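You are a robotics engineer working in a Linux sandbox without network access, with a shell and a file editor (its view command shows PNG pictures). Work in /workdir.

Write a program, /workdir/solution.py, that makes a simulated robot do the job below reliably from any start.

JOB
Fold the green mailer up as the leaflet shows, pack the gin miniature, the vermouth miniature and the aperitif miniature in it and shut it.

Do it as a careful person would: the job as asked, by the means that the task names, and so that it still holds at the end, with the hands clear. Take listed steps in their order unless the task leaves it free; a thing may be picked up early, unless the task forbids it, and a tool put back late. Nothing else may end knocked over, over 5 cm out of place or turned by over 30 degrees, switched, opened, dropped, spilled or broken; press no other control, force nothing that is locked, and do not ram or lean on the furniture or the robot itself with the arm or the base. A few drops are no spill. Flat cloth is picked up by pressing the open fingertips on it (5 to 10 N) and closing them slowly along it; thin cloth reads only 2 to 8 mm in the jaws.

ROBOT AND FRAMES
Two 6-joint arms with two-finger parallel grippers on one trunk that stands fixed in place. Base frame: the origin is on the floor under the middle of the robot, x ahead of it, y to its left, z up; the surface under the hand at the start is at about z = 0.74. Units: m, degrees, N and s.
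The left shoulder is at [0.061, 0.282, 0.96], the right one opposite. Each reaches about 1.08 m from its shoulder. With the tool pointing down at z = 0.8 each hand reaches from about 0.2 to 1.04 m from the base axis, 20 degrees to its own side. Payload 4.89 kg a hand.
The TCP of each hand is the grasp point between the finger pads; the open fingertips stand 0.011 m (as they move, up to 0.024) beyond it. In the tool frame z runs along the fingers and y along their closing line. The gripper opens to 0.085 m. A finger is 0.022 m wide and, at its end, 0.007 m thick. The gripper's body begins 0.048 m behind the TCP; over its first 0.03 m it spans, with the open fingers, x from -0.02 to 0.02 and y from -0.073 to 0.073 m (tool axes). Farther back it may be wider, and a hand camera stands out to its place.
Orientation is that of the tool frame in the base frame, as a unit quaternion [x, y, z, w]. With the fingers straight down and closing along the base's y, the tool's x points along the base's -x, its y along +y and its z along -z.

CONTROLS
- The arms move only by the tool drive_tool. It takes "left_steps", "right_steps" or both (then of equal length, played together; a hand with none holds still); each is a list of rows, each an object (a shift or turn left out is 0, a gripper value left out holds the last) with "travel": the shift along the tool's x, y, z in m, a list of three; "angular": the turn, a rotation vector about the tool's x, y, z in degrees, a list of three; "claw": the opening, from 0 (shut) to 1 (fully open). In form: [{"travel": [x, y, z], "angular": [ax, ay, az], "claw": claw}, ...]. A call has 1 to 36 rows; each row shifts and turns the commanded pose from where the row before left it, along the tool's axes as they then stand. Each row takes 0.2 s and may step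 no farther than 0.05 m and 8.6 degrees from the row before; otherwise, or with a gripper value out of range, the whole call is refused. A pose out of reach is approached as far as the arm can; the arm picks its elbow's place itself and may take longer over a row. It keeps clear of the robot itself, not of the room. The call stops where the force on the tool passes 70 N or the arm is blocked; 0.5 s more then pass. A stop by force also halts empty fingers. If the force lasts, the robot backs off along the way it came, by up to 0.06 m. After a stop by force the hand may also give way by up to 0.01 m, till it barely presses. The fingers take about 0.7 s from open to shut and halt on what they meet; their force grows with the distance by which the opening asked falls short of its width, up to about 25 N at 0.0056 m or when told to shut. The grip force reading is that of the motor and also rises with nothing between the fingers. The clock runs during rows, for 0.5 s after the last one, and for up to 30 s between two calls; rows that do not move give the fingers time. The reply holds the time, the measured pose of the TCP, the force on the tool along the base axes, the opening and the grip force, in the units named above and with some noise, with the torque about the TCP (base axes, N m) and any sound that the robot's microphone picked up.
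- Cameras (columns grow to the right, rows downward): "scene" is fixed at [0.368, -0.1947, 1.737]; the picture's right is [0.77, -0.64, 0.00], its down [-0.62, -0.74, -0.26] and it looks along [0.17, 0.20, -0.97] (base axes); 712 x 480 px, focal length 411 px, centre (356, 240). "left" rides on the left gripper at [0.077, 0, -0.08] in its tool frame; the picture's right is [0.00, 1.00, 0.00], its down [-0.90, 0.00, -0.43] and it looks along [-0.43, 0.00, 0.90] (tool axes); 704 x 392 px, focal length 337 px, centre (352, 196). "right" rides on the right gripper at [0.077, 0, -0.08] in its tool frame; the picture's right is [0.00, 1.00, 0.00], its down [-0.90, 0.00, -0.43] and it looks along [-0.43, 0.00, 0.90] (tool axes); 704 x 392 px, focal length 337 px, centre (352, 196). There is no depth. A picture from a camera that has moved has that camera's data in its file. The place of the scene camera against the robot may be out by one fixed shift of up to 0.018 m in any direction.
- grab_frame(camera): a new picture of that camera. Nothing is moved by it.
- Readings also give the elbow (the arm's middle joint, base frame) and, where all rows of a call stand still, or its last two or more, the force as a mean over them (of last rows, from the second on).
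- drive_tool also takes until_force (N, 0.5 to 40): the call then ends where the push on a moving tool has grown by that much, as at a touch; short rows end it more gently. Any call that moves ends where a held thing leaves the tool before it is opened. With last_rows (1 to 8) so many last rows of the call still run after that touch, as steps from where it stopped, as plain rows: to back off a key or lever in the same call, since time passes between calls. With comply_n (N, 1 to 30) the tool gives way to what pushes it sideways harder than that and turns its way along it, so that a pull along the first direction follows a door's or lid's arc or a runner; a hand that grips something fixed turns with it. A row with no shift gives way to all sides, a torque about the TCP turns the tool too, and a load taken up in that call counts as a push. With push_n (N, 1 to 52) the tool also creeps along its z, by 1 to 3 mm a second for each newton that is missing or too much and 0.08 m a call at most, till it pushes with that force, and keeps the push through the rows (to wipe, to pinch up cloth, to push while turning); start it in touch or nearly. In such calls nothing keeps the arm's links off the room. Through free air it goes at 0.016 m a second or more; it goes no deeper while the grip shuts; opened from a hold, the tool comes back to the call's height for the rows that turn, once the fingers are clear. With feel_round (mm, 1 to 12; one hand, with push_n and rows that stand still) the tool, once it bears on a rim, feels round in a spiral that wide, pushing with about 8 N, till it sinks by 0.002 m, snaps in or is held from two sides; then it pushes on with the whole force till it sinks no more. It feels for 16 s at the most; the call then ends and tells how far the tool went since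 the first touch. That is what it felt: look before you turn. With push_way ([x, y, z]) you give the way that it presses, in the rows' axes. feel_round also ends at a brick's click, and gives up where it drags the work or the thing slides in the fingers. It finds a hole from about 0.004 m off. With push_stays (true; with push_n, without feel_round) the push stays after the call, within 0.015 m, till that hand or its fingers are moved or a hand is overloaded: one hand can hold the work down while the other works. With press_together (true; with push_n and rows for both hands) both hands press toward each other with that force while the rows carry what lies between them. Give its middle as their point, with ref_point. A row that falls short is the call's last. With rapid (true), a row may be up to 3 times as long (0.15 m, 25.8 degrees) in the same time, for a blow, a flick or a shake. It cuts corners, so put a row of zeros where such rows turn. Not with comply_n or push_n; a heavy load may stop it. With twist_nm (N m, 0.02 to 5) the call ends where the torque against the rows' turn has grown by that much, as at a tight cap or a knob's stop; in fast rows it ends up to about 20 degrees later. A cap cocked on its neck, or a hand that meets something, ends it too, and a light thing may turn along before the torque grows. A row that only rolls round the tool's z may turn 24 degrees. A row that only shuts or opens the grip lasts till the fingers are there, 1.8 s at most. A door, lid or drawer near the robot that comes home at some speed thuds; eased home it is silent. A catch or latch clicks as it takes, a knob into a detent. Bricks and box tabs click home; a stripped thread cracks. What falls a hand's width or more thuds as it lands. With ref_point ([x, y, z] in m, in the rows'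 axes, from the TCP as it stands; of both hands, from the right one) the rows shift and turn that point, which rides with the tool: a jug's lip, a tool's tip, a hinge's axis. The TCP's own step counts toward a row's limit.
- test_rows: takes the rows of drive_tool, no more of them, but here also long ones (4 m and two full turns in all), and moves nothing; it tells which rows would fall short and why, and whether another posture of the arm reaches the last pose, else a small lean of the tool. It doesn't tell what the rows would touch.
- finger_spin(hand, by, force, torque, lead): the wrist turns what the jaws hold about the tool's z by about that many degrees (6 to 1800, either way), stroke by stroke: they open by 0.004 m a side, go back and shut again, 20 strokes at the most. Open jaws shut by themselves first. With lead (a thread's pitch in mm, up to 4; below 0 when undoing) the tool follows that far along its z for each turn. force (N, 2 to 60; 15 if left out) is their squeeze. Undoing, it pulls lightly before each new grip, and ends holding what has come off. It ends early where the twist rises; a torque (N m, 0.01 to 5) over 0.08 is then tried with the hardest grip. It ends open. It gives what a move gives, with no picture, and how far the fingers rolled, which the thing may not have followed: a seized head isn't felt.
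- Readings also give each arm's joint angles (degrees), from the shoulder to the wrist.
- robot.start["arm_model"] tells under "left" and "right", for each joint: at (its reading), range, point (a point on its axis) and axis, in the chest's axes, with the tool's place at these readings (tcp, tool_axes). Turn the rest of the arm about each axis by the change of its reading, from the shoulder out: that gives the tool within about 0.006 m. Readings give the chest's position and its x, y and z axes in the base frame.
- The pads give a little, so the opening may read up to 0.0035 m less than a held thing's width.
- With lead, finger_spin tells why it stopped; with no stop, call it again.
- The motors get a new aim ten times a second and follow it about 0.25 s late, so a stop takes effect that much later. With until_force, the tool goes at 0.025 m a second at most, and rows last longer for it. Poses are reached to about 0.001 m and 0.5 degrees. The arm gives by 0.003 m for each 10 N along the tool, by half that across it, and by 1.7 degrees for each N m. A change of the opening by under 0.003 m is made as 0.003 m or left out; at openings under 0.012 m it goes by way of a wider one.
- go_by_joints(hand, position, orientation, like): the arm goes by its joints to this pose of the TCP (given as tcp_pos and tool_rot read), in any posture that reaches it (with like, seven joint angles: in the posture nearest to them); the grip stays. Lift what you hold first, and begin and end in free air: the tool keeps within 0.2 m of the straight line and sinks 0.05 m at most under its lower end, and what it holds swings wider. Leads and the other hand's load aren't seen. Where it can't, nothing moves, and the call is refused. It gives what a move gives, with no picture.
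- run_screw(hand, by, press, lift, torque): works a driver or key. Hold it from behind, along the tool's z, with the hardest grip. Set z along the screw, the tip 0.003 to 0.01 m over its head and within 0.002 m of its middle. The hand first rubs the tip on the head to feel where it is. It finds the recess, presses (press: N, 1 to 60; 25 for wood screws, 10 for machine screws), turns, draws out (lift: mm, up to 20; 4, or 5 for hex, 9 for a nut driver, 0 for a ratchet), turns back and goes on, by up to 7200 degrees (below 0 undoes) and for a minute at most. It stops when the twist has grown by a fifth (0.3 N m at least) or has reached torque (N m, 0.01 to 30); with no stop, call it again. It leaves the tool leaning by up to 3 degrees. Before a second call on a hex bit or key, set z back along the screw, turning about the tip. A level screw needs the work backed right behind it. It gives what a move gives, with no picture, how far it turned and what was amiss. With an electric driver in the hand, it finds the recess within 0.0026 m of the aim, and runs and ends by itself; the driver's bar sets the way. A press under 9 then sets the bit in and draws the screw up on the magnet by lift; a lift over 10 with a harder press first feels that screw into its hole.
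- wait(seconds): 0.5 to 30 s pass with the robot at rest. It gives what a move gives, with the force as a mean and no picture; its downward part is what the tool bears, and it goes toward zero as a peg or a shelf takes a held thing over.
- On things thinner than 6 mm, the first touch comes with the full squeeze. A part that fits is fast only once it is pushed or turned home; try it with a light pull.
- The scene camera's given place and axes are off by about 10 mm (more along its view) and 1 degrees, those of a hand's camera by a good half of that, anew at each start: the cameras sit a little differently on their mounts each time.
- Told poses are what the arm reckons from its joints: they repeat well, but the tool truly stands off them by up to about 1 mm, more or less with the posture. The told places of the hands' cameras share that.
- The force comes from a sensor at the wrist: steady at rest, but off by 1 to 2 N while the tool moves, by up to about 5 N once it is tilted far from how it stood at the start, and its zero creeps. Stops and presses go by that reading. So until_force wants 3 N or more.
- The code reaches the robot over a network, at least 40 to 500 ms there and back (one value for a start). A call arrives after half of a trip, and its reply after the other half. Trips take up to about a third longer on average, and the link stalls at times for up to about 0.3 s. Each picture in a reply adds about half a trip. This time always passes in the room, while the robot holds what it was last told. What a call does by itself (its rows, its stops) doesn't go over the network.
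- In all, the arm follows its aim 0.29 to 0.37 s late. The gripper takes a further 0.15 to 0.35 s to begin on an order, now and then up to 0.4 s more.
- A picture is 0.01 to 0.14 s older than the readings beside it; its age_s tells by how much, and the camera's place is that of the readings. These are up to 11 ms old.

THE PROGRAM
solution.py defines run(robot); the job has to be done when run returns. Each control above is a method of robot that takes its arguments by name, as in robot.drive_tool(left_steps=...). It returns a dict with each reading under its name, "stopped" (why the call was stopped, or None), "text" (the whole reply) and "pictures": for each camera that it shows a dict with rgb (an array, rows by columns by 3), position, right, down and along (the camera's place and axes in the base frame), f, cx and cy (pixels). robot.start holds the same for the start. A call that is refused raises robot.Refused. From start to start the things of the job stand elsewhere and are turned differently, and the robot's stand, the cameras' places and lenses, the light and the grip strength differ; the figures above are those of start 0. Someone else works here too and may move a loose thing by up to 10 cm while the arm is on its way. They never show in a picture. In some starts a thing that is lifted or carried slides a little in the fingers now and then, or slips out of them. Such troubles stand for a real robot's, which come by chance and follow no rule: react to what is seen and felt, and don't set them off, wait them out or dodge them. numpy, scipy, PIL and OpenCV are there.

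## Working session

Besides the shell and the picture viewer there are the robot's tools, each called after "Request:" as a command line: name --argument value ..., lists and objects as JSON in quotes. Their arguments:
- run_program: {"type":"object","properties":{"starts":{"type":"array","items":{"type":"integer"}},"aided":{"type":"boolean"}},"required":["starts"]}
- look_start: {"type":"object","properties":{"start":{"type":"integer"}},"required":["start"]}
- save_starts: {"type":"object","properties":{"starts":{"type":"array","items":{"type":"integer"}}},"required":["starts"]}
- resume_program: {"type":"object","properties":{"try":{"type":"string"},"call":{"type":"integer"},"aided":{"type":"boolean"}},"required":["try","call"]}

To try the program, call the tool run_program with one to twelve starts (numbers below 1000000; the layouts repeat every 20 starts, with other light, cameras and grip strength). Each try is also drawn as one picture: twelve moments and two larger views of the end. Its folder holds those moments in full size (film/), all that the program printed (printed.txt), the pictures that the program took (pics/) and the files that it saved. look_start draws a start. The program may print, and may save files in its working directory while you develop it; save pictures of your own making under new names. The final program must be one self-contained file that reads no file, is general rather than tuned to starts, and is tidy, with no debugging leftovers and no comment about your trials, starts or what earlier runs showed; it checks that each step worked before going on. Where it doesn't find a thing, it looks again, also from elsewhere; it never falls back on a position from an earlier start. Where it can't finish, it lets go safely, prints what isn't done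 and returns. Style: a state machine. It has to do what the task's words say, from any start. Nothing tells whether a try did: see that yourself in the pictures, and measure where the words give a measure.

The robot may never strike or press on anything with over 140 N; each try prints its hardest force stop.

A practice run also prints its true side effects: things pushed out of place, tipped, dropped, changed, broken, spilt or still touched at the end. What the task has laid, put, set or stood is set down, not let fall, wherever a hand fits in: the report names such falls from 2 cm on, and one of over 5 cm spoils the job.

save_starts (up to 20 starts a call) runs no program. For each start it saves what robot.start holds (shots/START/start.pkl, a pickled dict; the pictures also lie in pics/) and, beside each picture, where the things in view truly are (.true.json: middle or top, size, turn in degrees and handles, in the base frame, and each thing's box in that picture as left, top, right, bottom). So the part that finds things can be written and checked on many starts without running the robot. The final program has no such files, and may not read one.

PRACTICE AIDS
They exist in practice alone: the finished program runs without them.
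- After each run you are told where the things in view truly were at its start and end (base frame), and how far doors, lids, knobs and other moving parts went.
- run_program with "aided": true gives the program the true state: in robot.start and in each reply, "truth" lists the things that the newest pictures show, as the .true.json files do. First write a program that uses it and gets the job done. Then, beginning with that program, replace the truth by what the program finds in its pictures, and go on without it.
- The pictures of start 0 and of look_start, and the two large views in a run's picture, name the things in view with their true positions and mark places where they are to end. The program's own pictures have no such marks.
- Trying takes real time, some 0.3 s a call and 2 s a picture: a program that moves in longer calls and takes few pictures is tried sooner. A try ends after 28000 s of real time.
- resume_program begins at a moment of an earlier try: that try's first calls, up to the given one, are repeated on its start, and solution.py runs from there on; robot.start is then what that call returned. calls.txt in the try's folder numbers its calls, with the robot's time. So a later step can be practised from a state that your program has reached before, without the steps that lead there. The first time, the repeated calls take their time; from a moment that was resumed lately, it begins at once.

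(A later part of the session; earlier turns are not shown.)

View /workdir/v/a.jpg

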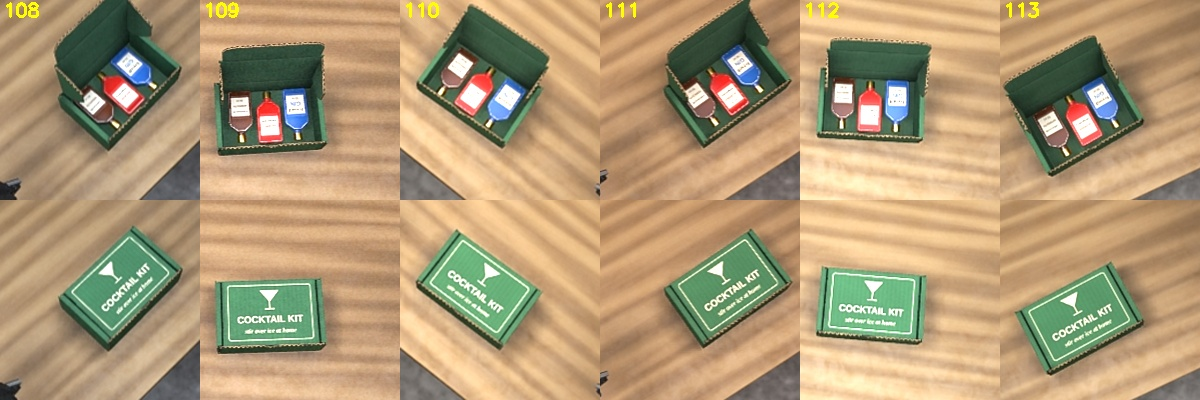

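```bash
cd /workdir && sed -n 1,520p solution.py
```

```text
"""Fold the green mailer, pack the three miniatures in it and shut it.

Lengths are in mm, angles in degrees, heights from the table top.  In the mailer's frame x runs
along its long side, y points from the front wall to the lid, and the origin lies under the middle
of its floor.  Side +1 is the right hand's, side -1 the left hand's.
"""
import re
from collections import Counter, namedtuple
from contextlib import suppress

import cv2
import numpy as np
from scipy.spatial.transform import Rotation

TABLE = 740.0
FULL_GAP = 85.2
STIFFNESS = 2.7  # N for each mm that an arm gives
HAND = {1: "right", -1: "left"}
SIDES = (1, -1)


class Setback(Exception):
    """A step did not go as planned; the hands back off and the robot looks again."""


class Defeat(Exception):
    """A step has failed too often."""


# ---------------------------------------------------------------- geometry

def sind(angle):
    return np.sin(np.radians(angle))


def cosd(angle):
    return np.cos(np.radians(angle))


def ray(angle):
    return np.array([cosd(angle), sind(angle)])


def bearing(vector):
    return np.degrees(np.arctan2(vector[1], vector[0]))


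def wrap(angle):
    return (angle + 180) % 360 - 180


def turn(x=0.0, y=0.0, z=0.0):
    """The matrix of a rotation vector."""
    return cv2.Rodrigues(np.radians([x, y, z]))[0]


def finger_reach(gap):
    """How far the fingertips stand beyond the TCP at this opening."""
    return np.sqrt(57.5 ** 2 - (gap / 2 - 5.7) ** 2) - 33


def hand_axes(yaw, lean_x=0.0, lean_y=0.0):
    """Fingers down with the camera on -y, then yawed, then the wrist leant toward +x and +y."""
    down = np.array([[0, -1, 0], [-1, 0, 0], [0, 0, -1.0]])
    return turn(x=-lean_y) @ turn(y=lean_x) @ turn(z=yaw) @ down


Way = namedtuple("Way", "tip axes gap")  # a hand's fingertip middle, tool axes and opening


class Frame:
    """A place on the table.  With side -1 the ways made in it are mirrored in x."""

    def __init__(self, x, y, yaw, side=1):
        self.xy, self.yaw, self.side = np.array([x, y], float), float(yaw), side
        self.origin, self.axes = np.array([x, y, TABLE]), turn(z=yaw)

    def mirror(self, side):
        return Frame(*self.xy, self.yaw, side)

    def shifted(self, x=0.0, y=0.0, yaw=0.0):
        return Frame(*self.to_base([x, y, 0])[:2], self.yaw + yaw, self.side)

    def to_base(self, points):
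        return (np.asarray(points, float) * [self.side, 1, 1]) @ self.axes.T + self.origin

    def to_local(self, points):
        return (np.asarray(points, float) - self.origin) @ self.axes * [self.side, 1, 1]

    def way(self, x, y, z, yaw=0.0, lean_x=0.0, lean_y=0.0, gap=0.0):
        axes = self.axes @ hand_axes(self.side * yaw, self.side * lean_x, lean_y)
        return Way(self.to_base([x, y, z]), axes, gap)


def raised(way, height):
    return way._replace(tip=way.tip + [0, 0, height])


# ---------------------------------------------------------------- arms

class Arms:
    """Drives the fingertips along lists of ways and keeps the latest readings."""

    DOWN = np.diag([-1.0, 1.0, -1.0])

    def __init__(self, robot):
        self.robot = robot
        self.reply = robot.wait(seconds=0.5)
        self.heard = ""
        self.laden = False
        self.aim = {}
        for side in SIDES:
            gap = min(1000 * self.reading(side, "gripper_width"), FULL_GAP)
            self.aim[side] = Way(None, None, float(gap))
            self.sync(side)

    def reading(self, side, name):
        return np.array(self.reply[f"{HAND[side]}_{name}"], float)

    def gap(self, side):
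        return float(1000 * self.reading(side, "gripper_width"))

    def force(self, side):
        return self.reading(side, "wrist_force")

    def measured(self, side):
        axes = Rotation.from_quat(self.reading(side, "tool_rot")).as_matrix()
        gap = self.aim[side].gap
        return Way(1000 * self.reading(side, "tcp_pos") + axes[:, 2] * finger_reach(gap), axes, gap)

    def sync(self, *sides):
        """Count further moves from where these hands are read to be; they must be free."""
        for side in sides:
            self.aim[side] = self.measured(side)

    def trim(self):
        """Take out the error that the rows have added up; the hands must be free and at rest."""
        for side in SIDES:
            self.aim[side] = self.aim[side]._replace(tip=self.measured(side).tip)

    def level(self, side, force, height=0.0):
        """Count heights anew, given that this hand presses with force on something of this height."""
        if force > 1:
            way = self.aim[side]
            self.aim[side] = raised(way, TABLE + height - force / STIFFNESS - way.tip[2])

    @staticmethod
    def azimuth(side, way):
        """The direction of the arm's plane; the wrist rolls up to 175 degrees either way of it."""
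        wrist = (way.tip - 260 * way.axes[:, 2])[:2] - [60, -420 * side]
        return bearing(wrist) - side * np.degrees(np.arcsin(134 / max(np.hypot(*wrist), 135)))

    def split(self, side, way):
        """A way's orientation as a tilt and a roll that lies within the wrist's range."""
        axis = np.cross([0, 0, -1.0], way.axes[:, 2])
        tilt = axis / max(np.linalg.norm(axis), 1e-9) * np.degrees(np.arccos(np.clip(-way.axes[2, 2], -1, 1)))
        roll = bearing((turn(*-tilt) @ way.axes @ self.DOWN)[:, 0])
        middle = self.azimuth(side, way)
        return np.array([tilt[0], tilt[1], middle + wrap(roll - middle)])

    def roll(self, side, way):
        return self.split(side, way)[2] - self.azimuth(side, way)

    def plan(self, paths, step):
        """The rows of drive_tool for these paths, and for each row the index of the way it leads to."""
        rows, indices = {side: [] for side in paths}, []
        for index in range(max(map(len, paths.values()))):
            legs, count = {}, 1
            for side, path in paths.items():
                start, end = self.aim[side], path[min(index, len(path) - 1)]
                here, there = (way.tip - way.axes[:, 2] * finger_reach(way.gap) for way in (start, end))
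                first, last = self.split(side, start), self.split(side, end)
                swing = np.hypot(*(last - first)[:2]) + abs(last[2] - first[2])
                count = max(count, int(np.ceil(max(np.linalg.norm(there - here) / step, swing / 8) - 1e-3)))
                legs[side] = (start.axes, (there - here) / 1000, first, last, end)
            indices += [index] * count
            for side, (axes, shift, first, last, end) in legs.items():
                for tilt_x, tilt_y, roll in np.linspace(first, last, count + 1)[1:]:
                    after = turn(tilt_x, tilt_y) @ turn(z=roll) @ self.DOWN
                    rows[side].append({"travel": (axes.T @ shift / count).tolist(),
                                       "angular": Rotation.from_matrix(axes.T @ after).as_rotvec(True).tolist(),
                                       "claw": end.gap / FULL_GAP})
                    axes = after
                self.aim[side] = end
        return rows, indices

    def move(self, paths, step=45, settle=0, touch=None):
        """Follow {side: ways}.  With touch (N), stop at contact and tell whether there was one.

        The move goes on where only card has slid from the pads, and once after a jolt to a resting hand.
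        """
        rows, indices = self.plan(paths, step)
        rows = {side: steps + [{}] * settle for side, steps in rows.items()}
        options = {"until_force": touch} if touch else {}
        for first in range(0, len(indices) + settle, 36):
            batch = {f"{HAND[side]}_steps": steps[first:first + 36] for side, steps in rows.items()}
            self.reply = self.robot.drive_tool(**batch, **options)
            self.heard += "".join(line for line in self.reply["text"].splitlines() if "heard" in line)
            trouble = self.reply["stopped"] or "".join(re.findall(".*out of reach.*", self.reply["text"]))
            if not trouble:
                continue
            ends = dict(self.aim)
            self.sync(*SIDES)
            if touch and "as was asked" in trouble:
                return True
            jolt = any(f"({HAND[side]} hand): the force" in trouble for side in SIDES if side not in paths)
            if self.laden or not (jolt or "held thing left" in trouble):
                raise Setback(trouble)
            row = first + int((re.findall(r"row (\d+)", trouble) or [36])[0]) - 1
            index = indices[min(row, len(indices) - 1)]
            rest = {side: paths.get(side, [])[index:] or [ends[side]] for side in SIDES}
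            return self.move(rest, step, settle, touch)
        return False

    def wait(self, seconds):
        self.reply = self.robot.wait(seconds=seconds)


# ---------------------------------------------------------------- the mailer's shape

def oblong(x0, x1, y0, y1):
    return [(x0, y0), (x1, y0), (x1, y1), (x0, y1)]


def make_panels():
    """{name: (parent, point on its crease, direction away from the crease, outline)} of the flat blank."""
    front = [(-90, -124), (-10, -124), (-7, -117), (0, -114), (7, -117), (10, -124), (90, -124), (90, -59), (-90, -59)]
    tuck = [(77, 238.7), (77, 279), (73, 288), (66, 295), (57, 298)]
    ear = [(90, 62), (141, 62.5), (144.5, 66.5), (144.5, 106), (119, 120), (90, 122)]
    wing = [(82, 126), (101, 132), (112, 141), (124, 154), (137.5, 174), (137.5, 212.5), (82, 232.5)]
    panels = {
        "floor": ("table", (0, 59), (0, -1), oblong(-93.4, 93.4, -59, 59)),
        "front": ("floor", (0, -59), (0, -1), front),
        "back": ("floor", (0, 59), (0, 1), oblong(-90, 90, 59, 124)),
        "lid": ("back", (0, 124), (0, 1), oblong(-82, 82, 124, 238.7)),
        "tuck": ("lid", (0, 238.7), (0, 1), tuck + [(-x, y) for x, y in tuck[::-1]]),
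    }
    for side in SIDES:
        for name, parent, crease, outline in (
                ("front ear", "front", 90, [(x, -y) for x, y in ear]),
                ("back ear", "back", 90, ear),
                ("wing", "lid", 82, wing),
                ("outer", "floor", 93.4, oblong(93.4, 158.4, -60.5, 60.5)),
                ("top", ("outer", side), 158.4, oblong(158.4, 165, -57, 57)),
                ("inner", ("top", side), 165, [(165, -56), (228, -53.5), (228, 53.5), (165, 56)])):
            panels[name, side] = (parent, (side * crease, 0), (side, 0), [(side * x, y) for x, y in outline])
    return panels


def rim_points(outline, spacing=7):
    """Points along an outline, each with a second one a step further along and a third a step outside."""
    corners = np.array(outline, float)
    sense = np.sign(cv2.contourArea(np.float32(corners), oriented=True))
    points = []
    for start, end in zip(corners, np.roll(corners, -1, axis=0)):
        length = np.linalg.norm(end - start)
        along = (end - start) / length
        count = max(1, round(length / spacing))
        for share in (np.arange(count) + 0.5) / count:
            point = start + share * (end - start)
            points.append([point, point + along, point + sense * np.array([along[1], -along[0]])])
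    return np.array(points)


PANELS = make_panels()
OUTLINES = {name: np.array(panel[3], float) for name, panel in PANELS.items()}
RIMS = {name: rim_points(outline) for name, outline in OUTLINES.items()}
HALF_CARD = 1.5


class Mailer:
    """Where the mailer stands and how far each crease is folded."""

    def __init__(self, frame, angles=()):
        self.frame, self.angles = frame, dict(angles)
        self.places = {"table": (frame.axes, frame.to_base([0, 0, HALF_CARD]))}
        for name, (parent, point, way, _) in PANELS.items():
            axes, origin = self.places[parent]
            fold = turn(way[1] * self[name], -way[0] * self[name])
            crease = np.array([*point, 0.0])
            self.places[name] = (axes @ fold, origin + axes @ (crease - fold @ crease))

    def __getitem__(self, name):
        return self.angles.get(name, 0.0)

    def folded(self, angles):
        """This mailer with other angles; a crease whose angle is None counts as untouched."""
        merged = {**self.angles, **angles}
        return Mailer(self.frame, {name: angle for name, angle in merged.items() if angle is not None})

    def on_face(self, name, points, eye):
        """Points of the flat blank, as they lie on that face of a panel which is turned to the eye."""
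        axes, origin = self.places[name]
        return points @ axes[:, :2].T + origin + axes[:, 2] * np.copysign(HALF_CARD, (eye - origin) @ axes[:, 2])


# ---------------------------------------------------------------- pictures

class View:
    """One picture, with its pixels sorted by colour against that of the table's wood."""

    def __init__(self, camera, picture, wood):
        self.camera = camera
        self.told_axes = np.array([picture[key] for key in ("right", "down", "along")], float)
        self.told_eye = 1000 * np.array(picture["position"], float)
        self.focal, self.centre = picture["f"], np.array([picture["cx"], picture["cy"]]) - 0.5
        self.correct(np.zeros(6))
        self.rgb = cv2.GaussianBlur(np.float32(picture["rgb"]), (0, 0), 0.7)
        red, green, blue = np.moveaxis(np.log(self.rgb + 4), 2, 0)
        if camera not in wood:
            woody = (green - red < -0.1) & (green - blue > 0.2) & (self.rgb[..., 0] > 60)
            wood[camera] = [np.median(tone[woody]) for tone in (green - red, green - blue, self.rgb[..., 1])]
        self.greener = green - red - wood[camera][0]
        self.yellower = green - blue - wood[camera][1]
        self.wood_light = wood[camera][2]
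        self.card = (self.greener > 0.36) & (self.yellower > -0.27) & (self.rgb[..., 1] > 12)
        self.table = (abs(self.greener) < 0.13) & (abs(self.yellower) < 0.18) & (self.rgb[..., 0] > 25)
        self.shade = green

    def correct(self, error):
        """Allow for the camera's mounting error: a shift and a turn in its own axes."""
        self.eye = self.told_eye + error[:3] @ self.told_axes
        self.axes = turn(*error[3:]) @ self.told_axes

    def steepness(self, frame):
        """The sine of the angle at which the camera looks down on this place."""
        return (self.eye[2] - TABLE) / np.linalg.norm(self.eye - frame.origin)

    def project(self, points):
        local = (points - self.eye) @ self.axes.T
        return self.focal * local[..., :2] / np.maximum(local[..., 2:], 20) + self.centre

    @staticmethod
    def sample(image, pixels, outside=0.0):
        """The image's values at an array (rows, columns, 2) of pixel places."""
        pixels = np.float32(np.clip(pixels, -1e4, 1e4))
        return cv2.remap(np.float32(image), pixels, None, cv2.INTER_LINEAR, borderValue=outside)

    def silhouette(self, mailer):
        """The picture that this mailer would give, with a number from 1 up for each panel."""
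        mask = np.zeros(self.card.shape, np.uint8)
        floor, *faces = (mailer.on_face(name, outline, self.eye) for name, outline in OUTLINES.items())
        faces.sort(key=lambda face: -np.linalg.norm(face.mean(axis=0) - self.eye))
        for number, face in enumerate([floor, *faces], 1):
            cv2.fillPoly(mask, [np.int32(np.round(8 * np.clip(self.project(face), -3000, 3000)))], number, shift=3)
        return mask

    def cover(self, mailer):
        """The areas (mm2) inside this mailer's outline that show evenly lit panels, and that show the table."""
        mask = self.silhouette(mailer)
        x, y, width, height = cv2.boundingRect(mask)
        window = np.s_[y:y + height, x:x + width]
        mask, card, table, shade = (image[window] for image in (mask, self.card, self.table, self.shade))
        inside = mask > 0
        panel, shade = mask[inside & card], shade[inside & card]
        typical = np.bincount(panel, shade) / np.maximum(np.bincount(panel), 1)
        even = np.sum(1 / (1 + 3 * (shade - typical[panel]) ** 2))
        scale = np.linalg.norm(self.eye - mailer.frame.origin) / self.focal
        return np.array([even, np.count_nonzero(inside & table)]) * scale ** 2

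    def edges(self, mailer, reach):
        """Where the card's outline is seen against the table, within reach (pixels) of this mailer's.

        Gives {panel: (points of the blank, normals in the picture, pixels found)}.
        """
        mask = self.silhouette(mailer)
        offsets = np.arange(-reach - 3, reach + 3.1, 0.5)
        found = {}
        for name, rim in RIMS.items():
            pixel, along, outside = np.moveaxis(self.project(mailer.on_face(name, rim, self.eye)), 1, 0)
            normal = (along - pixel)[:, ::-1] * [1, -1]
            length = np.linalg.norm(normal, axis=1, keepdims=True) + 1e-9
            width = np.sum(normal / length * (outside - pixel), axis=1, keepdims=True)
            normal *= np.sign(width) / length
            free = self.sample(mask, pixel[:, None] + normal[:, None] * [[2.5], [5]], 1.0).max(axis=1) == 0
            keep = np.flatnonzero(free & (abs(width[:, 0]) > 0.15 * length[:, 0]))
            if not len(keep):
                continue
            line = pixel[keep, None] + normal[keep, None] * offsets[:, None]
            colour, card, table = (self.sample(image, line) for image in (self.rgb, self.card, self.table))
            tone = colour[..., 1] - colour[..., 0]
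            slope = tone[:, 4:-8] - tone[:, 8:-4]
            valid = (card[:, 1:-11] > 0.5) & (np.maximum(table[:, 10:-2], table[:, 12:]) > 0.5)
            best = np.argmax(np.where(valid, slope, 0) / (1 + (offsets[6:-6] / reach) ** 2), axis=1)
            rows = np.flatnonzero(valid[np.arange(len(keep)), best])
            near = best[rows, None] + np.arange(3, 9)
            drop = np.maximum(tone[rows[:, None], near] - tone[rows[:, None], near + 1], 0) + 1e-6
            offset = np.sum(drop * (offsets[near] + 0.25), axis=1) / drop.sum(axis=1)
            keep = keep[rows]
            found[name] = (rim[keep, 0], normal[keep], pixel[keep] + normal[keep] * offset[:, None])
        return found

    def misfit(self, mailer, edges):
        parts = [np.sum((self.project(mailer.on_face(name, points, self.eye)) - pixels) * normals, axis=1)
                 for name, (points, normals, pixels) in edges.items()]
        return np.concatenate(parts + [np.zeros(0)])


def agreement(views, mailer):
    return np.subtract(*sum(view.cover(mailer) for view in views))


def fit_outlines(arrange, start, spread, reaches):
    """The parameters near start that lay the model on the outlines seen, and the share that fits.

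    arrange(parameters) gives the pairs of view and mailer; spread is each parameter's uncertainty.
    """
    start, spread = np.array(start, float), np.array(spread, float)
    guess, error = start.copy(), np.zeros(0)
    for reach in reaches:
        edges = [view.edges(mailer, reach) for view, mailer in arrange(guess)]

        def misfit(parameters):
            return np.concatenate([view.misfit(mailer, marks)
                                   for (view, mailer), marks in zip(arrange(parameters), edges)])

        before = misfit(guess)
        slopes = np.array([misfit(guess + 0.01 * unit) - before for unit in np.eye(len(guess))]).T / 0.01
        step = np.zeros(len(guess))
        for scale in reach / np.array([1.5, 3, 4, 5, 5]):
            weight = 0.3 / (1 + ((before + slopes @ step) / scale) ** 2) ** 2
            step = -np.linalg.solve((slopes.T * weight) @ slopes + np.diag(spread ** -2),
                                    (slopes.T * weight) @ before + (guess - start) / spread ** 2)
        guess, error = guess + step, before + slopes @ step
    return guess, np.sum(abs(error) < 1.5) / max(len(error), 80)


CELL = 4.0
GRID = np.stack(np.meshgrid(np.arange(100, 1200, CELL), np.arange(-700, 750, CELL), indexing="ij"), axis=-1)


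def from_above(view, image, height=0.0):
    """An image of the view, laid on the grid at this height over the table."""
    points = np.dstack([GRID, np.full(GRID.shape[:2], TABLE + height)])
    return view.sample(image, view.project(points))


def paint(polygons, corner=GRID[0, 0], shape=GRID.shape[:2]):
    """A map of the grid, or of a part that starts at corner, that is 1 inside these polygons."""
    mask = np.zeros(shape, np.uint8)
    for polygon in polygons:
        cells = (np.asarray(polygon)[:, :2] - corner) / CELL
        cv2.fillPoly(mask, [np.int32(np.round(8 * cells[:, ::-1]))], 1, shift=3)
    return mask


def stamp(polygons):
    """A small map of polygons that are given round the origin."""
    return paint(polygons, np.array([-85, -85]) * CELL, (171, 171))


def under(scores, pattern):
    """For each cell of the grid, the sum of scores under a stamp whose origin lies there."""
    return cv2.filter2D(np.float32(scores), -1, np.float32(pattern), borderType=cv2.BORDER_CONSTANT)


def peak(scores):
    """The highest of the grid's scores and its place."""
    cell = np.unravel_index(np.argmax(scores), scores.shape)
    return (scores[cell], *GRID[cell])


class Eyes:
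    """Takes pictures and finds the mailer in them."""

    def __init__(self, robot):
        self.robot = robot
        self.wood = {}
        self.errors = {camera: np.zeros(6) for camera in ("scene", "left", "right")}

    def look(self, *cameras):
        views = []
        for camera in cameras or self.errors:
            view = View(camera, self.robot.grab_frame(camera=camera)["pictures"][camera], self.wood)
            view.correct(self.errors[camera])
            views.append(view)
        return views

    @staticmethod
    def search(views, mailer, yaws):
        """The best coarse place on the whole table for a mailer folded like this one."""
        scores = np.clip(sum(from_above(view, np.float32(view.card) - view.table) for view in views), -1, 1)
        eye, best = views[0].eye, (-np.inf,)
        for yaw in yaws:
            trial = Mailer(Frame(*mailer.frame.xy, yaw), mailer.angles)
            faces = [trial.on_face(name, outline, eye) for name, outline in OUTLINES.items()]
            shadows = [eye + (face - eye) * (eye[2] - TABLE) / (eye[2] - face[:, 2:]) for face in faces]
            best = max(best, (*peak(under(scores, stamp([part - trial.frame.origin for part in shadows]))), yaw))
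        return Mailer(Frame(*best[1:]), mailer.angles)

    def calibrate(self, shots, frames):
        """Find the cameras' mounting errors from sets of views of the flat blank, lying near frames."""
        def arrange(parameters):
            for views, place in zip(shots, parameters[18:].reshape(-1, 3)):
                mailer = Mailer(Frame(*place))
                for view in views:
                    view.correct(parameters[:18].reshape(3, 6)[list(self.errors).index(view.camera)])
                    yield view, mailer

        start = [*np.concatenate(list(self.errors.values())), *np.ravel([[*f.xy, f.yaw] for f in frames])]
        spread = [14] * 3 + [1] * 3 + ([5] * 3 + [0.6] * 3) * 2 + [50, 50, 10] * len(shots)
        fitted, share = fit_outlines(arrange, start, spread, (20, 20, 14, 10, 6, 4, 3, 3))
        self.errors = dict(zip(self.errors, fitted[:18].reshape(3, 6)))
        return [mailer for _, mailer in arrange(fitted)][-1], share

    @staticmethod
    def refine(views, mailer, spreads, reaches=(12, 8, 5, 3, 3)):
        """Fit the mailer's place, and the angles named in spreads, to its outline in the views."""
        def build(parameters):
            return Mailer(Frame(*parameters[:3]), {**mailer.angles, **dict(zip(spreads, parameters[3:]))})

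        start = [*mailer.frame.xy, mailer.frame.yaw, *(mailer[name] for name in spreads)]
        fitted, share = fit_outlines(lambda parameters: zip(views, [build(parameters)] * len(views)),
                                     start, [30, 30, 10, *spreads.values()], reaches)
        return build(fitted), share

    def recognise(self, views, mailer, outcomes, yaws):
        """The mailer after a move that may have shifted it, and may have left the angles of one of the outcomes."""
        moved = [name for name in PANELS if any(name in outcome for outcome in outcomes)]
        spreads = {**dict.fromkeys(mailer.angles, 2), **dict.fromkeys(moved, 8)}
```

Request:
run_program --starts '[114,115,116,117,118,119]'

```text
start 114: the program ran to its end; ended at 800 s after 375 calls; force stops 0; side effects: none; picture: runs/095_start114/film.png
truly, at the start (base frame, m): green mailer middle [0.608, -0.11, 0.741], turned -99.0 degrees; gin miniature middle [0.562, 0.219, 0.75], turned 164.0 degrees; green mailer inside top [0.612, -0.11, 0.743], turned -99.0 degrees; vermouth miniature middle [0.79, 0.146, 0.75], turned -162.0 degrees; aperitif miniature middle [0.682, -0.359, 0.75], turned -81.0 degrees; green mailer right inner wall middle [0.577, -0.304, 0.741], turned to 0.0 degrees (shut 90.0, open 0.0); green mailer right wall top middle [0.583, -0.269, 0.741], turned to 0.0 degrees (shut 90.0, open 0.0); green mailer right outer wall middle [0.588, -0.234, 0.741], turned to -0.0 degrees (shut 90.0, open 0.0); green mailer left inner wall middle [0.639, 0.085, 0.741], turned to 0.0 degrees (shut 90.0, open 0.0); green mailer right back ear middle [0.679, -0.239, 0.741], turned to 0.0 degrees (shut 90.0, open 0.0); green mailer right front ear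 middle [0.501, -0.21, 0.741], turned to -0.0 degrees (shut 90.0, open 0.0); green mailer left wall top middle [0.634, 0.05, 0.741], turned to 0.0 degrees (shut 90.0, open 0.0); green mailer left outer wall middle [0.628, 0.015, 0.741], turned to -0.0 degrees (shut 90.0, open 0.0); green mailer left front ear middle [0.538, 0.019, 0.741], turned to -0.0 degrees (shut 90.0, open 0.0); green mailer right lid wing middle [0.771, -0.243, 0.741], turned to 0.0 degrees (shut 90.0, open 0.0); green mailer left back ear middle [0.716, -0.009, 0.741], turned to 0.0 degrees (shut 90.0, open 0.0)
truly, at the end (base frame, m): green mailer middle [0.611, 0.002, 0.741], turned -88.0 degrees; green mailer left wall top middle [0.608, 0.092, 0.806], turned to 90.6 degrees (shut 90.0, open 0.0); green mailer right wall top middle [0.614, -0.088, 0.807], turned to 88.4 degrees (shut 90.0, open 0.0); green mailer left outer wall middle [0.608, 0.095, 0.774], turned to 89.6 degrees (shut 90.0, open 0.0); green mailer right outer wall middle [0.615, -0.092, 0.774], turned to 89.6 degrees (shut 90.0, open 0.0); green mailer right lid wing middle [0.615, -0.08, 0.78], turned to 89.6 degrees (shut 90.0, open 0.0); green mailer left lid wing middle [0.61, 0.084, 0.78], turned to 90.4 degrees (shut 90.0, open 0.0); green mailer right inner wall middle [0.614, -0.085, 0.775], turned to 91.0 degrees (shut 90.0, open 0.0); green mailer left inner wall middle [0.608, 0.088, 0.774], turned to 88.8 degrees (shut 90.0, open 0.0); copper tray middle [0.645, 0.445, 0.751], turned -90.0 degrees; green mailer lid middle [0.612, 0.002, 0.804], turned to 91.5 degrees (shut 90.0, open 0.0); green mailer back wall middle [0.67, 0.004, 0.774], turned to 90.8 degrees (shut 90.0, open 0.0); green mailer front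 wall middle [0.552, 0.0, 0.774], turned to 89.6 degrees (shut 90.0, open 0.0); green mailer tuck flap middle [0.555, 0.0, 0.773], turned to 88.1 degrees (shut 90.0, open 0.0)
truly, parts that move: green mailer right inner wall turns from 90 (shut) to 0 (open) degrees: 0 at the start, 0 to 110.1 on the way, 91 at the end; green mailer right wall top turns from 90 (shut) to 0 (open) degrees: 0 at the start, 0 to 99.2 on the way, 88.4 at the end; green mailer right outer wall turns from 90 (shut) to 0 (open) degrees: -0 at the start, -0 to 90.4 on the way, 89.6 at the end; green mailer left inner wall turns from 90 (shut) to 0 (open) degrees: 0 at the start, 0 to 110.4 on the way, 88.8 at the end; green mailer right back ear turns from 90 (shut) to 0 (open) degrees: 0 at the start, -27.1 to 159.7 on the way, 89.5 at the end; green mailer right front ear turns from 90 (shut) to 0 (open) degrees: -0 at the start, -27.1 to 162.2 on the way, 89.5 at the end; green mailer left wall top turns from 90 (shut) to 0 (open) degrees: 0 at the start, 0 to 99.4 on the way, 90.6 at the end; green mailer left outer wall turns from 90 (shut) to 0 (open) degrees: -0 at the start, -0.1 to 90.3 on the way, 89.6 at the end
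The mailer is folded, packed and shut.

start 115: the program ran to its end; ended at 864 s after 376 calls; force stops 0; side effects: none; picture: runs/095_start115/film.png
truly, at the start (base frame, m): green mailer middle [0.725, -0.017, 0.742], turned -156.0 degrees; gin miniature middle [0.521, 0.192, 0.75], turned 178.0 degrees; green mailer inside top [0.726, -0.02, 0.743], turned -156.0 degrees; vermouth miniature middle [0.711, 0.308, 0.75], turned 38.0 degrees; aperitif miniature middle [0.585, -0.199, 0.75], turned 53.0 degrees; green mailer right lid wing middle [0.7, -0.226, 0.742], turned to 0.0 degrees (shut 90.0, open 0.0); green mailer right back ear middle [0.654, -0.146, 0.742], turned to -0.0 degrees (shut 90.0, open 0.0); green mailer lid middle [0.797, -0.183, 0.742], turned to 0.0 degrees (shut 90.0, open 0.0); green mailer back wall middle [0.761, -0.101, 0.742], turned to -0.0 degrees (shut 90.0, open 0.0); green mailer tuck flap middle [0.832, -0.262, 0.742], turned to 0.0 degrees (shut 90.0, open 0.0); green mailer right outer wall middle [0.609, -0.067, 0.742], turned to 0.2 degrees (shut 90.0, open 0.0); green mailer right wall top middle [0.576, -0.082, 0.742], turned to 0.1 degrees (shut 90.0, open 0.0); green mailer left lid wing middle [0.895, -0.141, 0.742], turned to -0.0 degrees (shut 90.0, open 0.0); green mailer right inner wall middle [0.544, -0.096, 0.742], turned to 0.1 degrees (shut 90.0, open 0.0); green mailer left back ear middle [0.867, -0.053, 0.742], turned to -0.0 degrees (shut 90.0, open 0.0); green mailer right front ear middle [0.582, 0.019, 0.742], turned to -0.0 degrees (shut 90.0, open 0.0)
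truly, at the end (base frame, m): green mailer right wall top middle [0.652, -0.089, 0.807], turned to 88.7 degrees (shut 90.0, open 0.0); green mailer left wall top middle [0.646, 0.092, 0.807], turned to 86.4 degrees (shut 90.0, open 0.0); green mailer right outer wall middle [0.653, -0.092, 0.774], turned to 89.6 degrees (shut 90.0, open 0.0); green mailer left outer wall middle [0.646, 0.095, 0.774], turned to 89.6 degrees (shut 90.0, open 0.0); green mailer right lid wing middle [0.653, -0.08, 0.78], turned to 90.8 degrees (shut 90.0, open 0.0); green mailer right inner wall middle [0.652, -0.085, 0.775], turned to 90.6 degrees (shut 90.0, open 0.0); green mailer left lid wing middle [0.647, 0.083, 0.78], turned to 90.8 degrees (shut 90.0, open 0.0); green mailer left inner wall middle [0.646, 0.088, 0.775], turned to 93.0 degrees (shut 90.0, open 0.0); green mailer lid middle [0.65, 0.001, 0.804], turned to 91.5 degrees (shut 90.0, open 0.0); green mailer front wall middle [0.59, -0.001, 0.774], turned to 89.6 degrees (shut 90.0, open 0.0); green mailer back wall middle [0.708, 0.004, 0.774], turned to 90.8 degrees (shut 90.0, open 0.0); copper tray middle [0.695, 0.545, 0.751], turned -90.0 degrees; mailer leaflet middle [1.06, -0.109, 0.873], turned -87.0 degrees
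truly, parts that move: green mailer right lid wing turns from 90 (shut) to 0 (open) degrees: 0 at the start, 0 to 172 on the way, 90.8 at the end; green mailer right back ear turns from 90 (shut) to 0 (open) degrees: -0 at the start, -26.3 to 158.7 on the way, 89.5 at the end; green mailer lid turns from 90 (shut) to 0 (open) degrees: 0 at the start, -4 to 91.5 on the way, 91.5 at the end; green mailer back wall turns from 90 (shut) to 0 (open) degrees: -0 at the start, -0 to 147.2 on the way, 90.8 at the end; green mailer tuck flap turns from 90 (shut) to 0 (open) degrees: 0 at the start, 0 to 109.8 on the way, 88.1 at the end; green mailer right outer wall turns from 90 (shut) to 0 (open) degrees: 0.2 at the start, -0 to 90.3 on the way, 89.6 at the end; green mailer right wall top turns from 90 (shut) to 0 (open) degrees: 0.1 at the start, 0 to 98.9 on the way, 88.7 at the end; green mailer left lid wing turns from 90 (shut) to 0 (open) degrees: -0 at the start, -0 to 172 on the way, 90.8 at the end
The mailer is folded, packed and shut.

start 116: the program ran to its end; ended at 813 s after 373 calls; force stops 0; side effects: none; picture: runs/095_start116/film.png
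truly, at the start (base frame, m): green mailer middle [0.505, 0.068, 0.742], turned -112.0 degrees; gin miniature middle [0.45, 0.285, 0.751], turned -3.0 degrees; green mailer inside top [0.508, 0.066, 0.743], turned -112.0 degrees; vermouth miniature middle [0.657, 0.264, 0.752], turned 49.0 degrees; aperitif miniature middle [0.463, -0.349, 0.75], turned 128.0 degrees; green mailer left inner wall middle [0.58, 0.25, 0.742], turned to -0.0 degrees (shut 90.0, open 0.0); copper tray middle [0.545, 0.495, 0.751], turned -90.0 degrees; green mailer left wall top middle [0.567, 0.217, 0.742], turned to -0.0 degrees (shut 90.0, open 0.0); green mailer left front ear middle [0.466, 0.21, 0.741], turned to -0.0 degrees (shut 90.0, open 0.0); green mailer left outer wall middle [0.553, 0.184, 0.742], turned to 0.0 degrees (shut 90.0, open 0.0); green mailer right lid wing middle [0.632, -0.1, 0.741], turned to 0.0 degrees (shut 90.0, open 0.0); green mailer right back ear middle [0.544, -0.074, 0.741], turned to 0.0 degrees (shut 90.0, open 0.0); green mailer left back ear middle [0.633, 0.141, 0.741], turned to 0.0 degrees (shut 90.0, open 0.0); green mailer right inner wall middle [0.429, -0.114, 0.742], turned to -0.0 degrees (shut 90.0, open 0.0); green mailer right wall top middle [0.443, -0.082, 0.742], turned to -0.0 degrees (shut 90.0, open 0.0); green mailer lid middle [0.672, -0.002, 0.741], turned to 0.0 degrees (shut 90.0, open 0.0)
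truly, at the end (base frame, m): green mailer left wall top middle [0.537, 0.078, 0.807], turned to 87.7 degrees (shut 90.0, open 0.0); green mailer right wall top middle [0.526, -0.102, 0.807], turned to 88.5 degrees (shut 90.0, open 0.0); green mailer left outer wall middle [0.537, 0.082, 0.774], turned to 89.6 degrees (shut 90.0, open 0.0); green mailer right outer wall middle [0.525, -0.105, 0.774], turned to 89.6 degrees (shut 90.0, open 0.0); green mailer left lid wing middle [0.538, 0.07, 0.78], turned to 89.1 degrees (shut 90.0, open 0.0); green mailer left inner wall middle [0.537, 0.075, 0.775], turned to 91.6 degrees (shut 90.0, open 0.0); green mailer right lid wing middle [0.527, -0.093, 0.78], turned to 90.3 degrees (shut 90.0, open 0.0); green mailer right inner wall middle [0.526, -0.098, 0.775], turned to 90.8 degrees (shut 90.0, open 0.0); green mailer lid middle [0.532, -0.012, 0.804], turned to 91.5 degrees (shut 90.0, open 0.0); green mailer front wall middle [0.472, -0.008, 0.774], turned to 89.6 degrees (shut 90.0, open 0.0); green mailer back wall middle [0.59, -0.015, 0.774], turned to 90.8 degrees (shut 90.0, open 0.0); copper tray middle [0.545, 0.495, 0.751], turned -90.0 degrees; mailer leaflet middle [0.932, -0.131, 0.873], turned -86.0 degrees
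truly, parts that move: green mailer left inner wall turns from 90 (shut) to 0 (open) degrees: -0 at the start, -0.1 to 111.3 on the way, 91.6 at the end; green mailer left wall top turns from 90 (shut) to 0 (open) degrees: -0 at the start, -0 to 99.5 on the way, 87.7 at the end; green mailer left front ear turns from 90 (shut) to 0 (open) degrees: -0 at the start, -27.8 to 163.6 on the way, 89.5 at the end; green mailer left outer wall turns from 90 (shut) to 0 (open) degrees: 0 at the start, -0.1 to 90.4 on the way, 89.6 at the end; green mailer right lid wing turns from 90 (shut) to 0 (open) degrees: 0 at the start, 0 to 172 on the way, 90.3 at the end; green mailer right back ear turns from 90 (shut) to 0 (open) degrees: 0 at the start, -26.8 to 158.5 on the way, 89.5 at the end; green mailer left back ear turns from 90 (shut) to 0 (open) degrees: 0 at the start, -26.8 to 160.8 on the way, 89.5 at the end; green mailer right inner wall turns from 90 (shut) to 0 (open) degrees: -0 at the start, -0 to 99.9 on the way, 90.8 at the end
Setback while folding the ears in: the mailer may have been moved
The mailer is folded, packed and shut.

start 117: the program ran to its end; ended at 878 s after 387 calls; force stops 0; side effects: none; picture: runs/095_start117/film.png
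truly, at the start (base frame, m): green mailer middle [0.594, 0.06, 0.742], turned -174.0 degrees; gin miniature middle [0.496, 0.287, 0.75], turned -162.0 degrees; green mailer inside top [0.595, 0.056, 0.743], turned -174.0 degrees; vermouth miniature middle [0.722, 0.263, 0.75], turned -20.0 degrees; aperitif miniature middle [0.59, -0.358, 0.75], turned 117.0 degrees; copper tray middle [0.595, 0.495, 0.751], turned -90.0 degrees; green mailer left front ear middle [0.702, 0.161, 0.742], turned to -0.0 degrees (shut 90.0, open 0.0); green mailer front wall middle [0.586, 0.15, 0.742], turned to -0.0 degrees (shut 90.0, open 0.0); green mailer tuck flap middle [0.62, -0.207, 0.741], turned to 0.0 degrees (shut 90.0, open 0.0); green mailer lid middle [0.612, -0.121, 0.742], turned to 0.0 degrees (shut 90.0, open 0.0); green mailer right lid wing middle [0.506, -0.132, 0.742], turned to -0.0 degrees (shut 90.0, open 0.0); green mailer left outer wall middle [0.72, 0.072, 0.742], turned to -0.0 degrees (shut 90.0, open 0.0); green mailer left wall top middle [0.756, 0.075, 0.742], turned to -0.0 degrees (shut 90.0, open 0.0); green mailer left lid wing middle [0.718, -0.111, 0.742], turned to -0.0 degrees (shut 90.0, open 0.0); green mailer left inner wall middle [0.791, 0.079, 0.742], turned to -0.0 degrees (shut 90.0, open 0.0); green mailer right front ear middle [0.47, 0.138, 0.742], turned to -0.0 degrees (shut 90.0, open 0.0)
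truly, at the end (base frame, m): green mailer left wall top middle [0.559, 0.092, 0.807], turned to 89.3 degrees (shut 90.0, open 0.0); green mailer right wall top middle [0.564, -0.088, 0.807], turned to 87.8 degrees (shut 90.0, open 0.0); green mailer right outer wall middle [0.564, -0.091, 0.774], turned to 89.6 degrees (shut 90.0, open 0.0); green mailer left outer wall middle [0.559, 0.096, 0.774], turned to 89.6 degrees (shut 90.0, open 0.0); green mailer right lid wing middle [0.565, -0.08, 0.78], turned to 89.7 degrees (shut 90.0, open 0.0); green mailer left lid wing middle [0.561, 0.084, 0.78], turned to 91.2 degrees (shut 90.0, open 0.0); green mailer right inner wall middle [0.564, -0.084, 0.775], turned to 91.5 degrees (shut 90.0, open 0.0); green mailer left inner wall middle [0.559, 0.088, 0.775], turned to 90.0 degrees (shut 90.0, open 0.0); green mailer lid middle [0.562, 0.002, 0.804], turned to 91.5 degrees (shut 90.0, open 0.0); green mailer back wall middle [0.62, 0.004, 0.774], turned to 90.8 degrees (shut 90.0, open 0.0); green mailer front wall middle [0.503, 0.0, 0.774], turned to 89.6 degrees (shut 90.0, open 0.0); copper tray middle [0.595, 0.495, 0.751], turned -90.0 degrees
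truly, parts that move: green mailer left front ear turns from 90 (shut) to 0 (open) degrees: -0 at the start, -32 to 163.5 on the way, 89.5 at the end; green mailer front wall turns from 90 (shut) to 0 (open) degrees: -0 at the start, -0.1 to 149.4 on the way, 89.6 at the end; green mailer tuck flap turns from 90 (shut) to 0 (open) degrees: 0 at the start, 0 to 110.2 on the way, 88.1 at the end; green mailer lid turns from 90 (shut) to 0 (open) degrees: 0 at the start, -4.4 to 91.5 on the way, 91.5 at the end; green mailer right lid wing turns from 90 (shut) to 0 (open) degrees: -0 at the start, -0 to 170.3 on the way, 89.7 at the end; green mailer left outer wall turns from 90 (shut) to 0 (open) degrees: -0 at the start, -0.1 to 90.4 on the way, 89.6 at the end; green mailer left wall top turns from 90 (shut) to 0 (open) degrees: -0 at the start, -0 to 99.5 on the way, 89.3 at the end; green mailer left lid wing turns from 90 (shut) to 0 (open) degrees: -0 at the start, -0 to 172 on the way, 91.2 at the end
Setback while raising the front and back walls: the card's edge slipped off the finger
The mailer is folded, packed and shut.

start 118: the program ran to its end; ended at 889 s after 364 calls; force stops 0; side effects: none; picture: runs/095_start118/film.png
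truly, at the start (base frame, m): green mailer middle [0.483, 0.129, 0.742], turned -86.0 degrees; gin miniature middle [0.546, 0.378, 0.751], turned -4.0 degrees; green mailer inside top [0.487, 0.129, 0.743], turned -86.0 degrees; vermouth miniature middle [0.776, 0.342, 0.75], turned 134.0 degrees; aperitif miniature middle [0.743, -0.201, 0.75], turned -143.0 degrees; green mailer right inner wall middle [0.496, -0.067, 0.742], turned to -0.0 degrees (shut 90.0, open 0.0); green mailer right wall top middle [0.494, -0.032, 0.742], turned to -0.0 degrees (shut 90.0, open 0.0); green mailer right back ear middle [0.581, 0.019, 0.741], turned to 0.0 degrees (shut 90.0, open 0.0); green mailer right outer wall middle [0.492, 0.003, 0.742], turned to -0.0 degrees (shut 90.0, open 0.0); green mailer right lid wing middle [0.672, 0.035, 0.742], turned to 0.0 degrees (shut 90.0, open 0.0); green mailer right front ear middle [0.401, 0.007, 0.742], turned to -0.0 degrees (shut 90.0, open 0.0); green mailer back wall middle [0.575, 0.135, 0.741], turned to 0.0 degrees (shut 90.0, open 0.0); green mailer lid middle [0.665, 0.141, 0.741], turned to -0.0 degrees (shut 90.0, open 0.0); green mailer left lid wing middle [0.658, 0.247, 0.741], turned to 0.0 degrees (shut 90.0, open 0.0); green mailer front wall middle [0.392, 0.123, 0.742], turned to -0.0 degrees (shut 90.0, open 0.0); green mailer left back ear middle [0.566, 0.251, 0.741], turned to 0.0 degrees (shut 90.0, open 0.0)
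truly, at the end (base frame, m): green mailer right wall top middle [0.563, -0.086, 0.807], turned to 90.3 degrees (shut 90.0, open 0.0); green mailer left wall top middle [0.554, 0.094, 0.807], turned to 88.4 degrees (shut 90.0, open 0.0); green mailer right outer wall middle [0.563, -0.089, 0.774], turned to 89.6 degrees (shut 90.0, open 0.0); green mailer left outer wall middle [0.553, 0.098, 0.774], turned to 89.6 degrees (shut 90.0, open 0.0); green mailer right lid wing middle [0.564, -0.077, 0.78], turned to 90.9 degrees (shut 90.0, open 0.0); green mailer right inner wall middle [0.563, -0.082, 0.774], turned to 89.1 degrees (shut 90.0, open 0.0); green mailer left lid wing middle [0.555, 0.086, 0.78], turned to 90.1 degrees (shut 90.0, open 0.0); green mailer left inner wall middle [0.554, 0.091, 0.775], turned to 91.0 degrees (shut 90.0, open 0.0); green mailer lid middle [0.559, 0.004, 0.804], turned to 91.5 degrees (shut 90.0, open 0.0); green mailer front wall middle [0.499, 0.001, 0.774], turned to 89.6 degrees (shut 90.0, open 0.0); green mailer back wall middle [0.617, 0.007, 0.774], turned to 90.8 degrees (shut 90.0, open 0.0); copper tray middle [0.595, 0.595, 0.751], turned -90.0 degrees
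truly, parts that move: green mailer right inner wall turns from 90 (shut) to 0 (open) degrees: -0 at the start, -0 to 110.3 on the way, 89.1 at the end; green mailer right wall top turns from 90 (shut) to 0 (open) degrees: -0 at the start, -0 to 99.4 on the way, 90.3 at the end; green mailer right back ear turns from 90 (shut) to 0 (open) degrees: 0 at the start, -27.9 to 159.9 on the way, 89.5 at the end; green mailer right outer wall turns from 90 (shut) to 0 (open) degrees: -0 at the start, -0 to 90.4 on the way, 89.6 at the end; green mailer right lid wing turns from 90 (shut) to 0 (open) degrees: 0 at the start, 0 to 172 on the way, 90.9 at the end; green mailer right front ear turns from 90 (shut) to 0 (open) degrees: -0 at the start, -27.8 to 165.1 on the way, 89.5 at the end; green mailer back wall turns from 90 (shut) to 0 (open) degrees: 0 at the start, 0 to 148.2 on the way, 90.8 at the end; green mailer lid turns from 90 (shut) to 0 (open) degrees: -0 at the start, -4.3 to 91.5 on the way, 91.5 at the end
The mailer is folded, packed and shut.

start 119: the program ran to its end; ended at 825 s after 386 calls; force stops 0; side effects: none; picture: runs/095_start119/film.png
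truly, at the start (base frame, m): green mailer middle [0.513, 0.14, 0.742], turned -64.0 degrees; gin miniature middle [0.525, 0.401, 0.75], turned -73.0 degrees; green mailer inside top [0.516, 0.142, 0.743], turned -64.0 degrees; vermouth miniature middle [0.66, 0.349, 0.753], turned 33.0 degrees; aperitif miniature middle [0.433, -0.21, 0.75], turned -48.0 degrees; green mailer right inner wall middle [0.598, -0.038, 0.742], turned to -0.0 degrees (shut 90.0, open 0.0); green mailer right wall top middle [0.583, -0.006, 0.742], turned to -0.0 degrees (shut 90.0, open 0.0); green mailer right outer wall middle [0.567, 0.026, 0.742], turned to -0.0 degrees (shut 90.0, open 0.0); green mailer right front ear middle [0.481, -0.004, 0.742], turned to -0.0 degrees (shut 90.0, open 0.0); copper tray middle [0.545, 0.645, 0.751], turned -90.0 degrees; green mailer right back ear middle [0.644, 0.074, 0.742], turned to -0.0 degrees (shut 90.0, open 0.0); green mailer front wall middle [0.43, 0.101, 0.742], turned to 0.0 degrees (shut 90.0, open 0.0); green mailer left lid wing middle [0.631, 0.314, 0.741], turned to -0.0 degrees (shut 90.0, open 0.0); green mailer back wall middle [0.595, 0.179, 0.742], turned to 0.0 degrees (shut 90.0, open 0.0); green mailer right lid wing middle [0.723, 0.123, 0.741], turned to 0.0 degrees (shut 90.0, open 0.0); green mailer left back ear middle [0.544, 0.284, 0.742], turned to 0.0 degrees (shut 90.0, open 0.0)
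truly, at the end (base frame, m): green mailer left wall top middle [0.525, 0.12, 0.807], turned to 89.6 degrees (shut 90.0, open 0.0); green mailer right wall top middle [0.527, -0.06, 0.807], turned to 89.7 degrees (shut 90.0, open 0.0); green mailer left outer wall middle [0.525, 0.124, 0.774], turned to 89.6 degrees (shut 90.0, open 0.0); green mailer right outer wall middle [0.527, -0.063, 0.774], turned to 89.6 degrees (shut 90.0, open 0.0); green mailer left lid wing middle [0.526, 0.112, 0.78], turned to 90.3 degrees (shut 90.0, open 0.0); green mailer left inner wall middle [0.525, 0.117, 0.775], turned to 89.8 degrees (shut 90.0, open 0.0); green mailer right lid wing middle [0.528, -0.052, 0.78], turned to 89.1 degrees (shut 90.0, open 0.0); green mailer right inner wall middle [0.527, -0.056, 0.775], turned to 89.7 degrees (shut 90.0, open 0.0); green mailer lid middle [0.527, 0.03, 0.804], turned to 91.5 degrees (shut 90.0, open 0.0); green mailer back wall middle [0.584, 0.031, 0.774], turned to 90.8 degrees (shut 90.0, open 0.0); green mailer front wall middle [0.467, 0.03, 0.774], turned to 89.6 degrees (shut 90.0, open 0.0); copper tray middle [0.545, 0.645, 0.751], turned -90.0 degrees
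truly, parts that move: green mailer right inner wall turns from 90 (shut) to 0 (open) degrees: -0 at the start, -0 to 110.4 on the way, 89.7 at the end; green mailer right wall top turns from 90 (shut) to 0 (open) degrees: -0 at the start, -0 to 98.7 on the way, 89.7 at the end; green mailer right outer wall turns from 90 (shut) to 0 (open) degrees: -0 at the start, -0 to 90.4 on the way, 89.6 at the end; green mailer right front ear turns from 90 (shut) to 0 (open) degrees: -0 at the start, -27.9 to 162.5 on the way, 89.5 at the end; green mailer right back ear turns from 90 (shut) to 0 (open) degrees: -0 at the start, -27.8 to 158.4 on the way, 89.5 at the end; green mailer front wall turns from 90 (shut) to 0 (open) degrees: 0 at the start, 0 to 148.5 on the way, 89.6 at the end; green mailer left lid wing turns from 90 (shut) to 0 (open) degrees: -0 at the start, -0 to 172 on the way, 90.3 at the end; green mailer back wall turns from 90 (shut) to 0 (open) degrees: 0 at the start, 0 to 147.9 on the way, 90.8 at the end
Setback while laying the blank square: stopped in row 7 (right hand): the held thing left the tool; the commanded pose is now the measured one
Setback while laying the blank square: the aperitif miniature is not under the hand
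The mailer is folded, packed and shut.
```

```bash
cd /workdir && python3 dev/ends.py 095 && cat runs/095_start119/printed.txt && sed -n 1,60p runs/095_start119/calls.txt | cut -c1-220; ls runs/095_start119/ runs/095_start119/pics | head -80
```

```text
Setback while laying the blank square: stopped in row 7 (right hand): the held thing left the tool; the commanded pose is now the measured one
Setback while laying the blank square: the aperitif miniature is not under the hand
The mailer is folded, packed and shut.
1 1.1 s wait
2 5.0 s drive_tool
3 5.0 s grab_frame
4 5.1 s grab_frame
5 5.2 s grab_frame
6 9.3 s drive_tool
7 9.4 s grab_frame
8 9.5 s grab_frame
9 9.6 s grab_frame
10 14.0 s drive_tool
11 14.1 s grab_frame
12 14.2 s grab_frame
13 14.3 s grab_frame
14 20.8 s drive_tool
15 24.5 s drive_tool
16 24.6 s grab_frame
17 26.0 s drive_tool
18 27.8 s drive_tool
19 29.3 s drive_tool
20 30.8 s drive_tool
21 32.6 s drive_tool
22 34.4 s drive_tool
23 36.2 s drive_tool
24 39.5 s drive_tool
25 40.6 s drive_tool
26 41.7 s wait
27 45.0 s drive_tool
28 45.1 s grab_frame
29 45.2 s grab_frame
30 45.3 s grab_frame
31 49.9 s drive_tool
32 52.8 s drive_tool
33 52.9 s grab_frame
34 54.2 s drive_tool
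35 56.0 s drive_tool
36 58.2 s drive_tool
37 59.7 s drive_tool
38 62.0 s drive_tool
39 63.7 s drive_tool
40 65.4 s drive_tool
41 67.3 s drive_tool
42 69.4 s drive_tool
43 73.7 s drive_tool
44 73.7 s grab_frame
45 73.8 s grab_frame
46 73.9 s grab_frame
47 78.7 s drive_tool
48 82.0 s drive_tool
49 82.0 s grab_frame
50 84.2 s drive_tool
51 87.0 s drive_tool
52 88.2 s drive_tool
53 89.2 s wait
54 92.5 s drive_tool
55 92.6 s grab_frame
56 92.7 s grab_frame
57 92.8 s grab_frame
58 96.1 s drive_tool
59 98.6 s drive_tool
60 98.6 s grab_frame
runs/095_start119/:
calls.txt
film
film.png
pics
printed.txt
solution.py

runs/095_start119/pics:
000_left.json
000_left.png
000_right.json
000_right.png
000_scene.json
000_scene.png
003_scene.json
003_scene.png
004_left.json
004_left.png
005_right.json
005_right.png
007_scene.json
007_scene.png
008_left.json
008_left.png
009_right.json
009_right.png
011_scene.json
011_scene.png
012_left.json
012_left.png
013_right.json
013_right.png
017_right.json
017_right.png
033_scene.json
033_scene.png
034_left.json
034_left.png
035_right.json
035_right.png
039_left.json
039_left.png
053_scene.json
053_scene.png
054_left.json
054_left.png
055_right.json
055_right.png
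059_right.json
059_right.png
067_scene.json
067_scene.png
068_left.json
068_left.png
069_right.json
069_right.png
073_right.json
073_right.png
087_scene.json
087_scene.png
088_left.json
088_left.png
089_right.json
089_right.png
092_scene.json
092_scene.png
100_scene.json
100_scene.png
101_left.json
101_left.png
102_right.json
102_right.png
104_scene.json
104_scene.png
135_scene.json
135_scene.png
136_left.json
136_left.png
137_right.json
```

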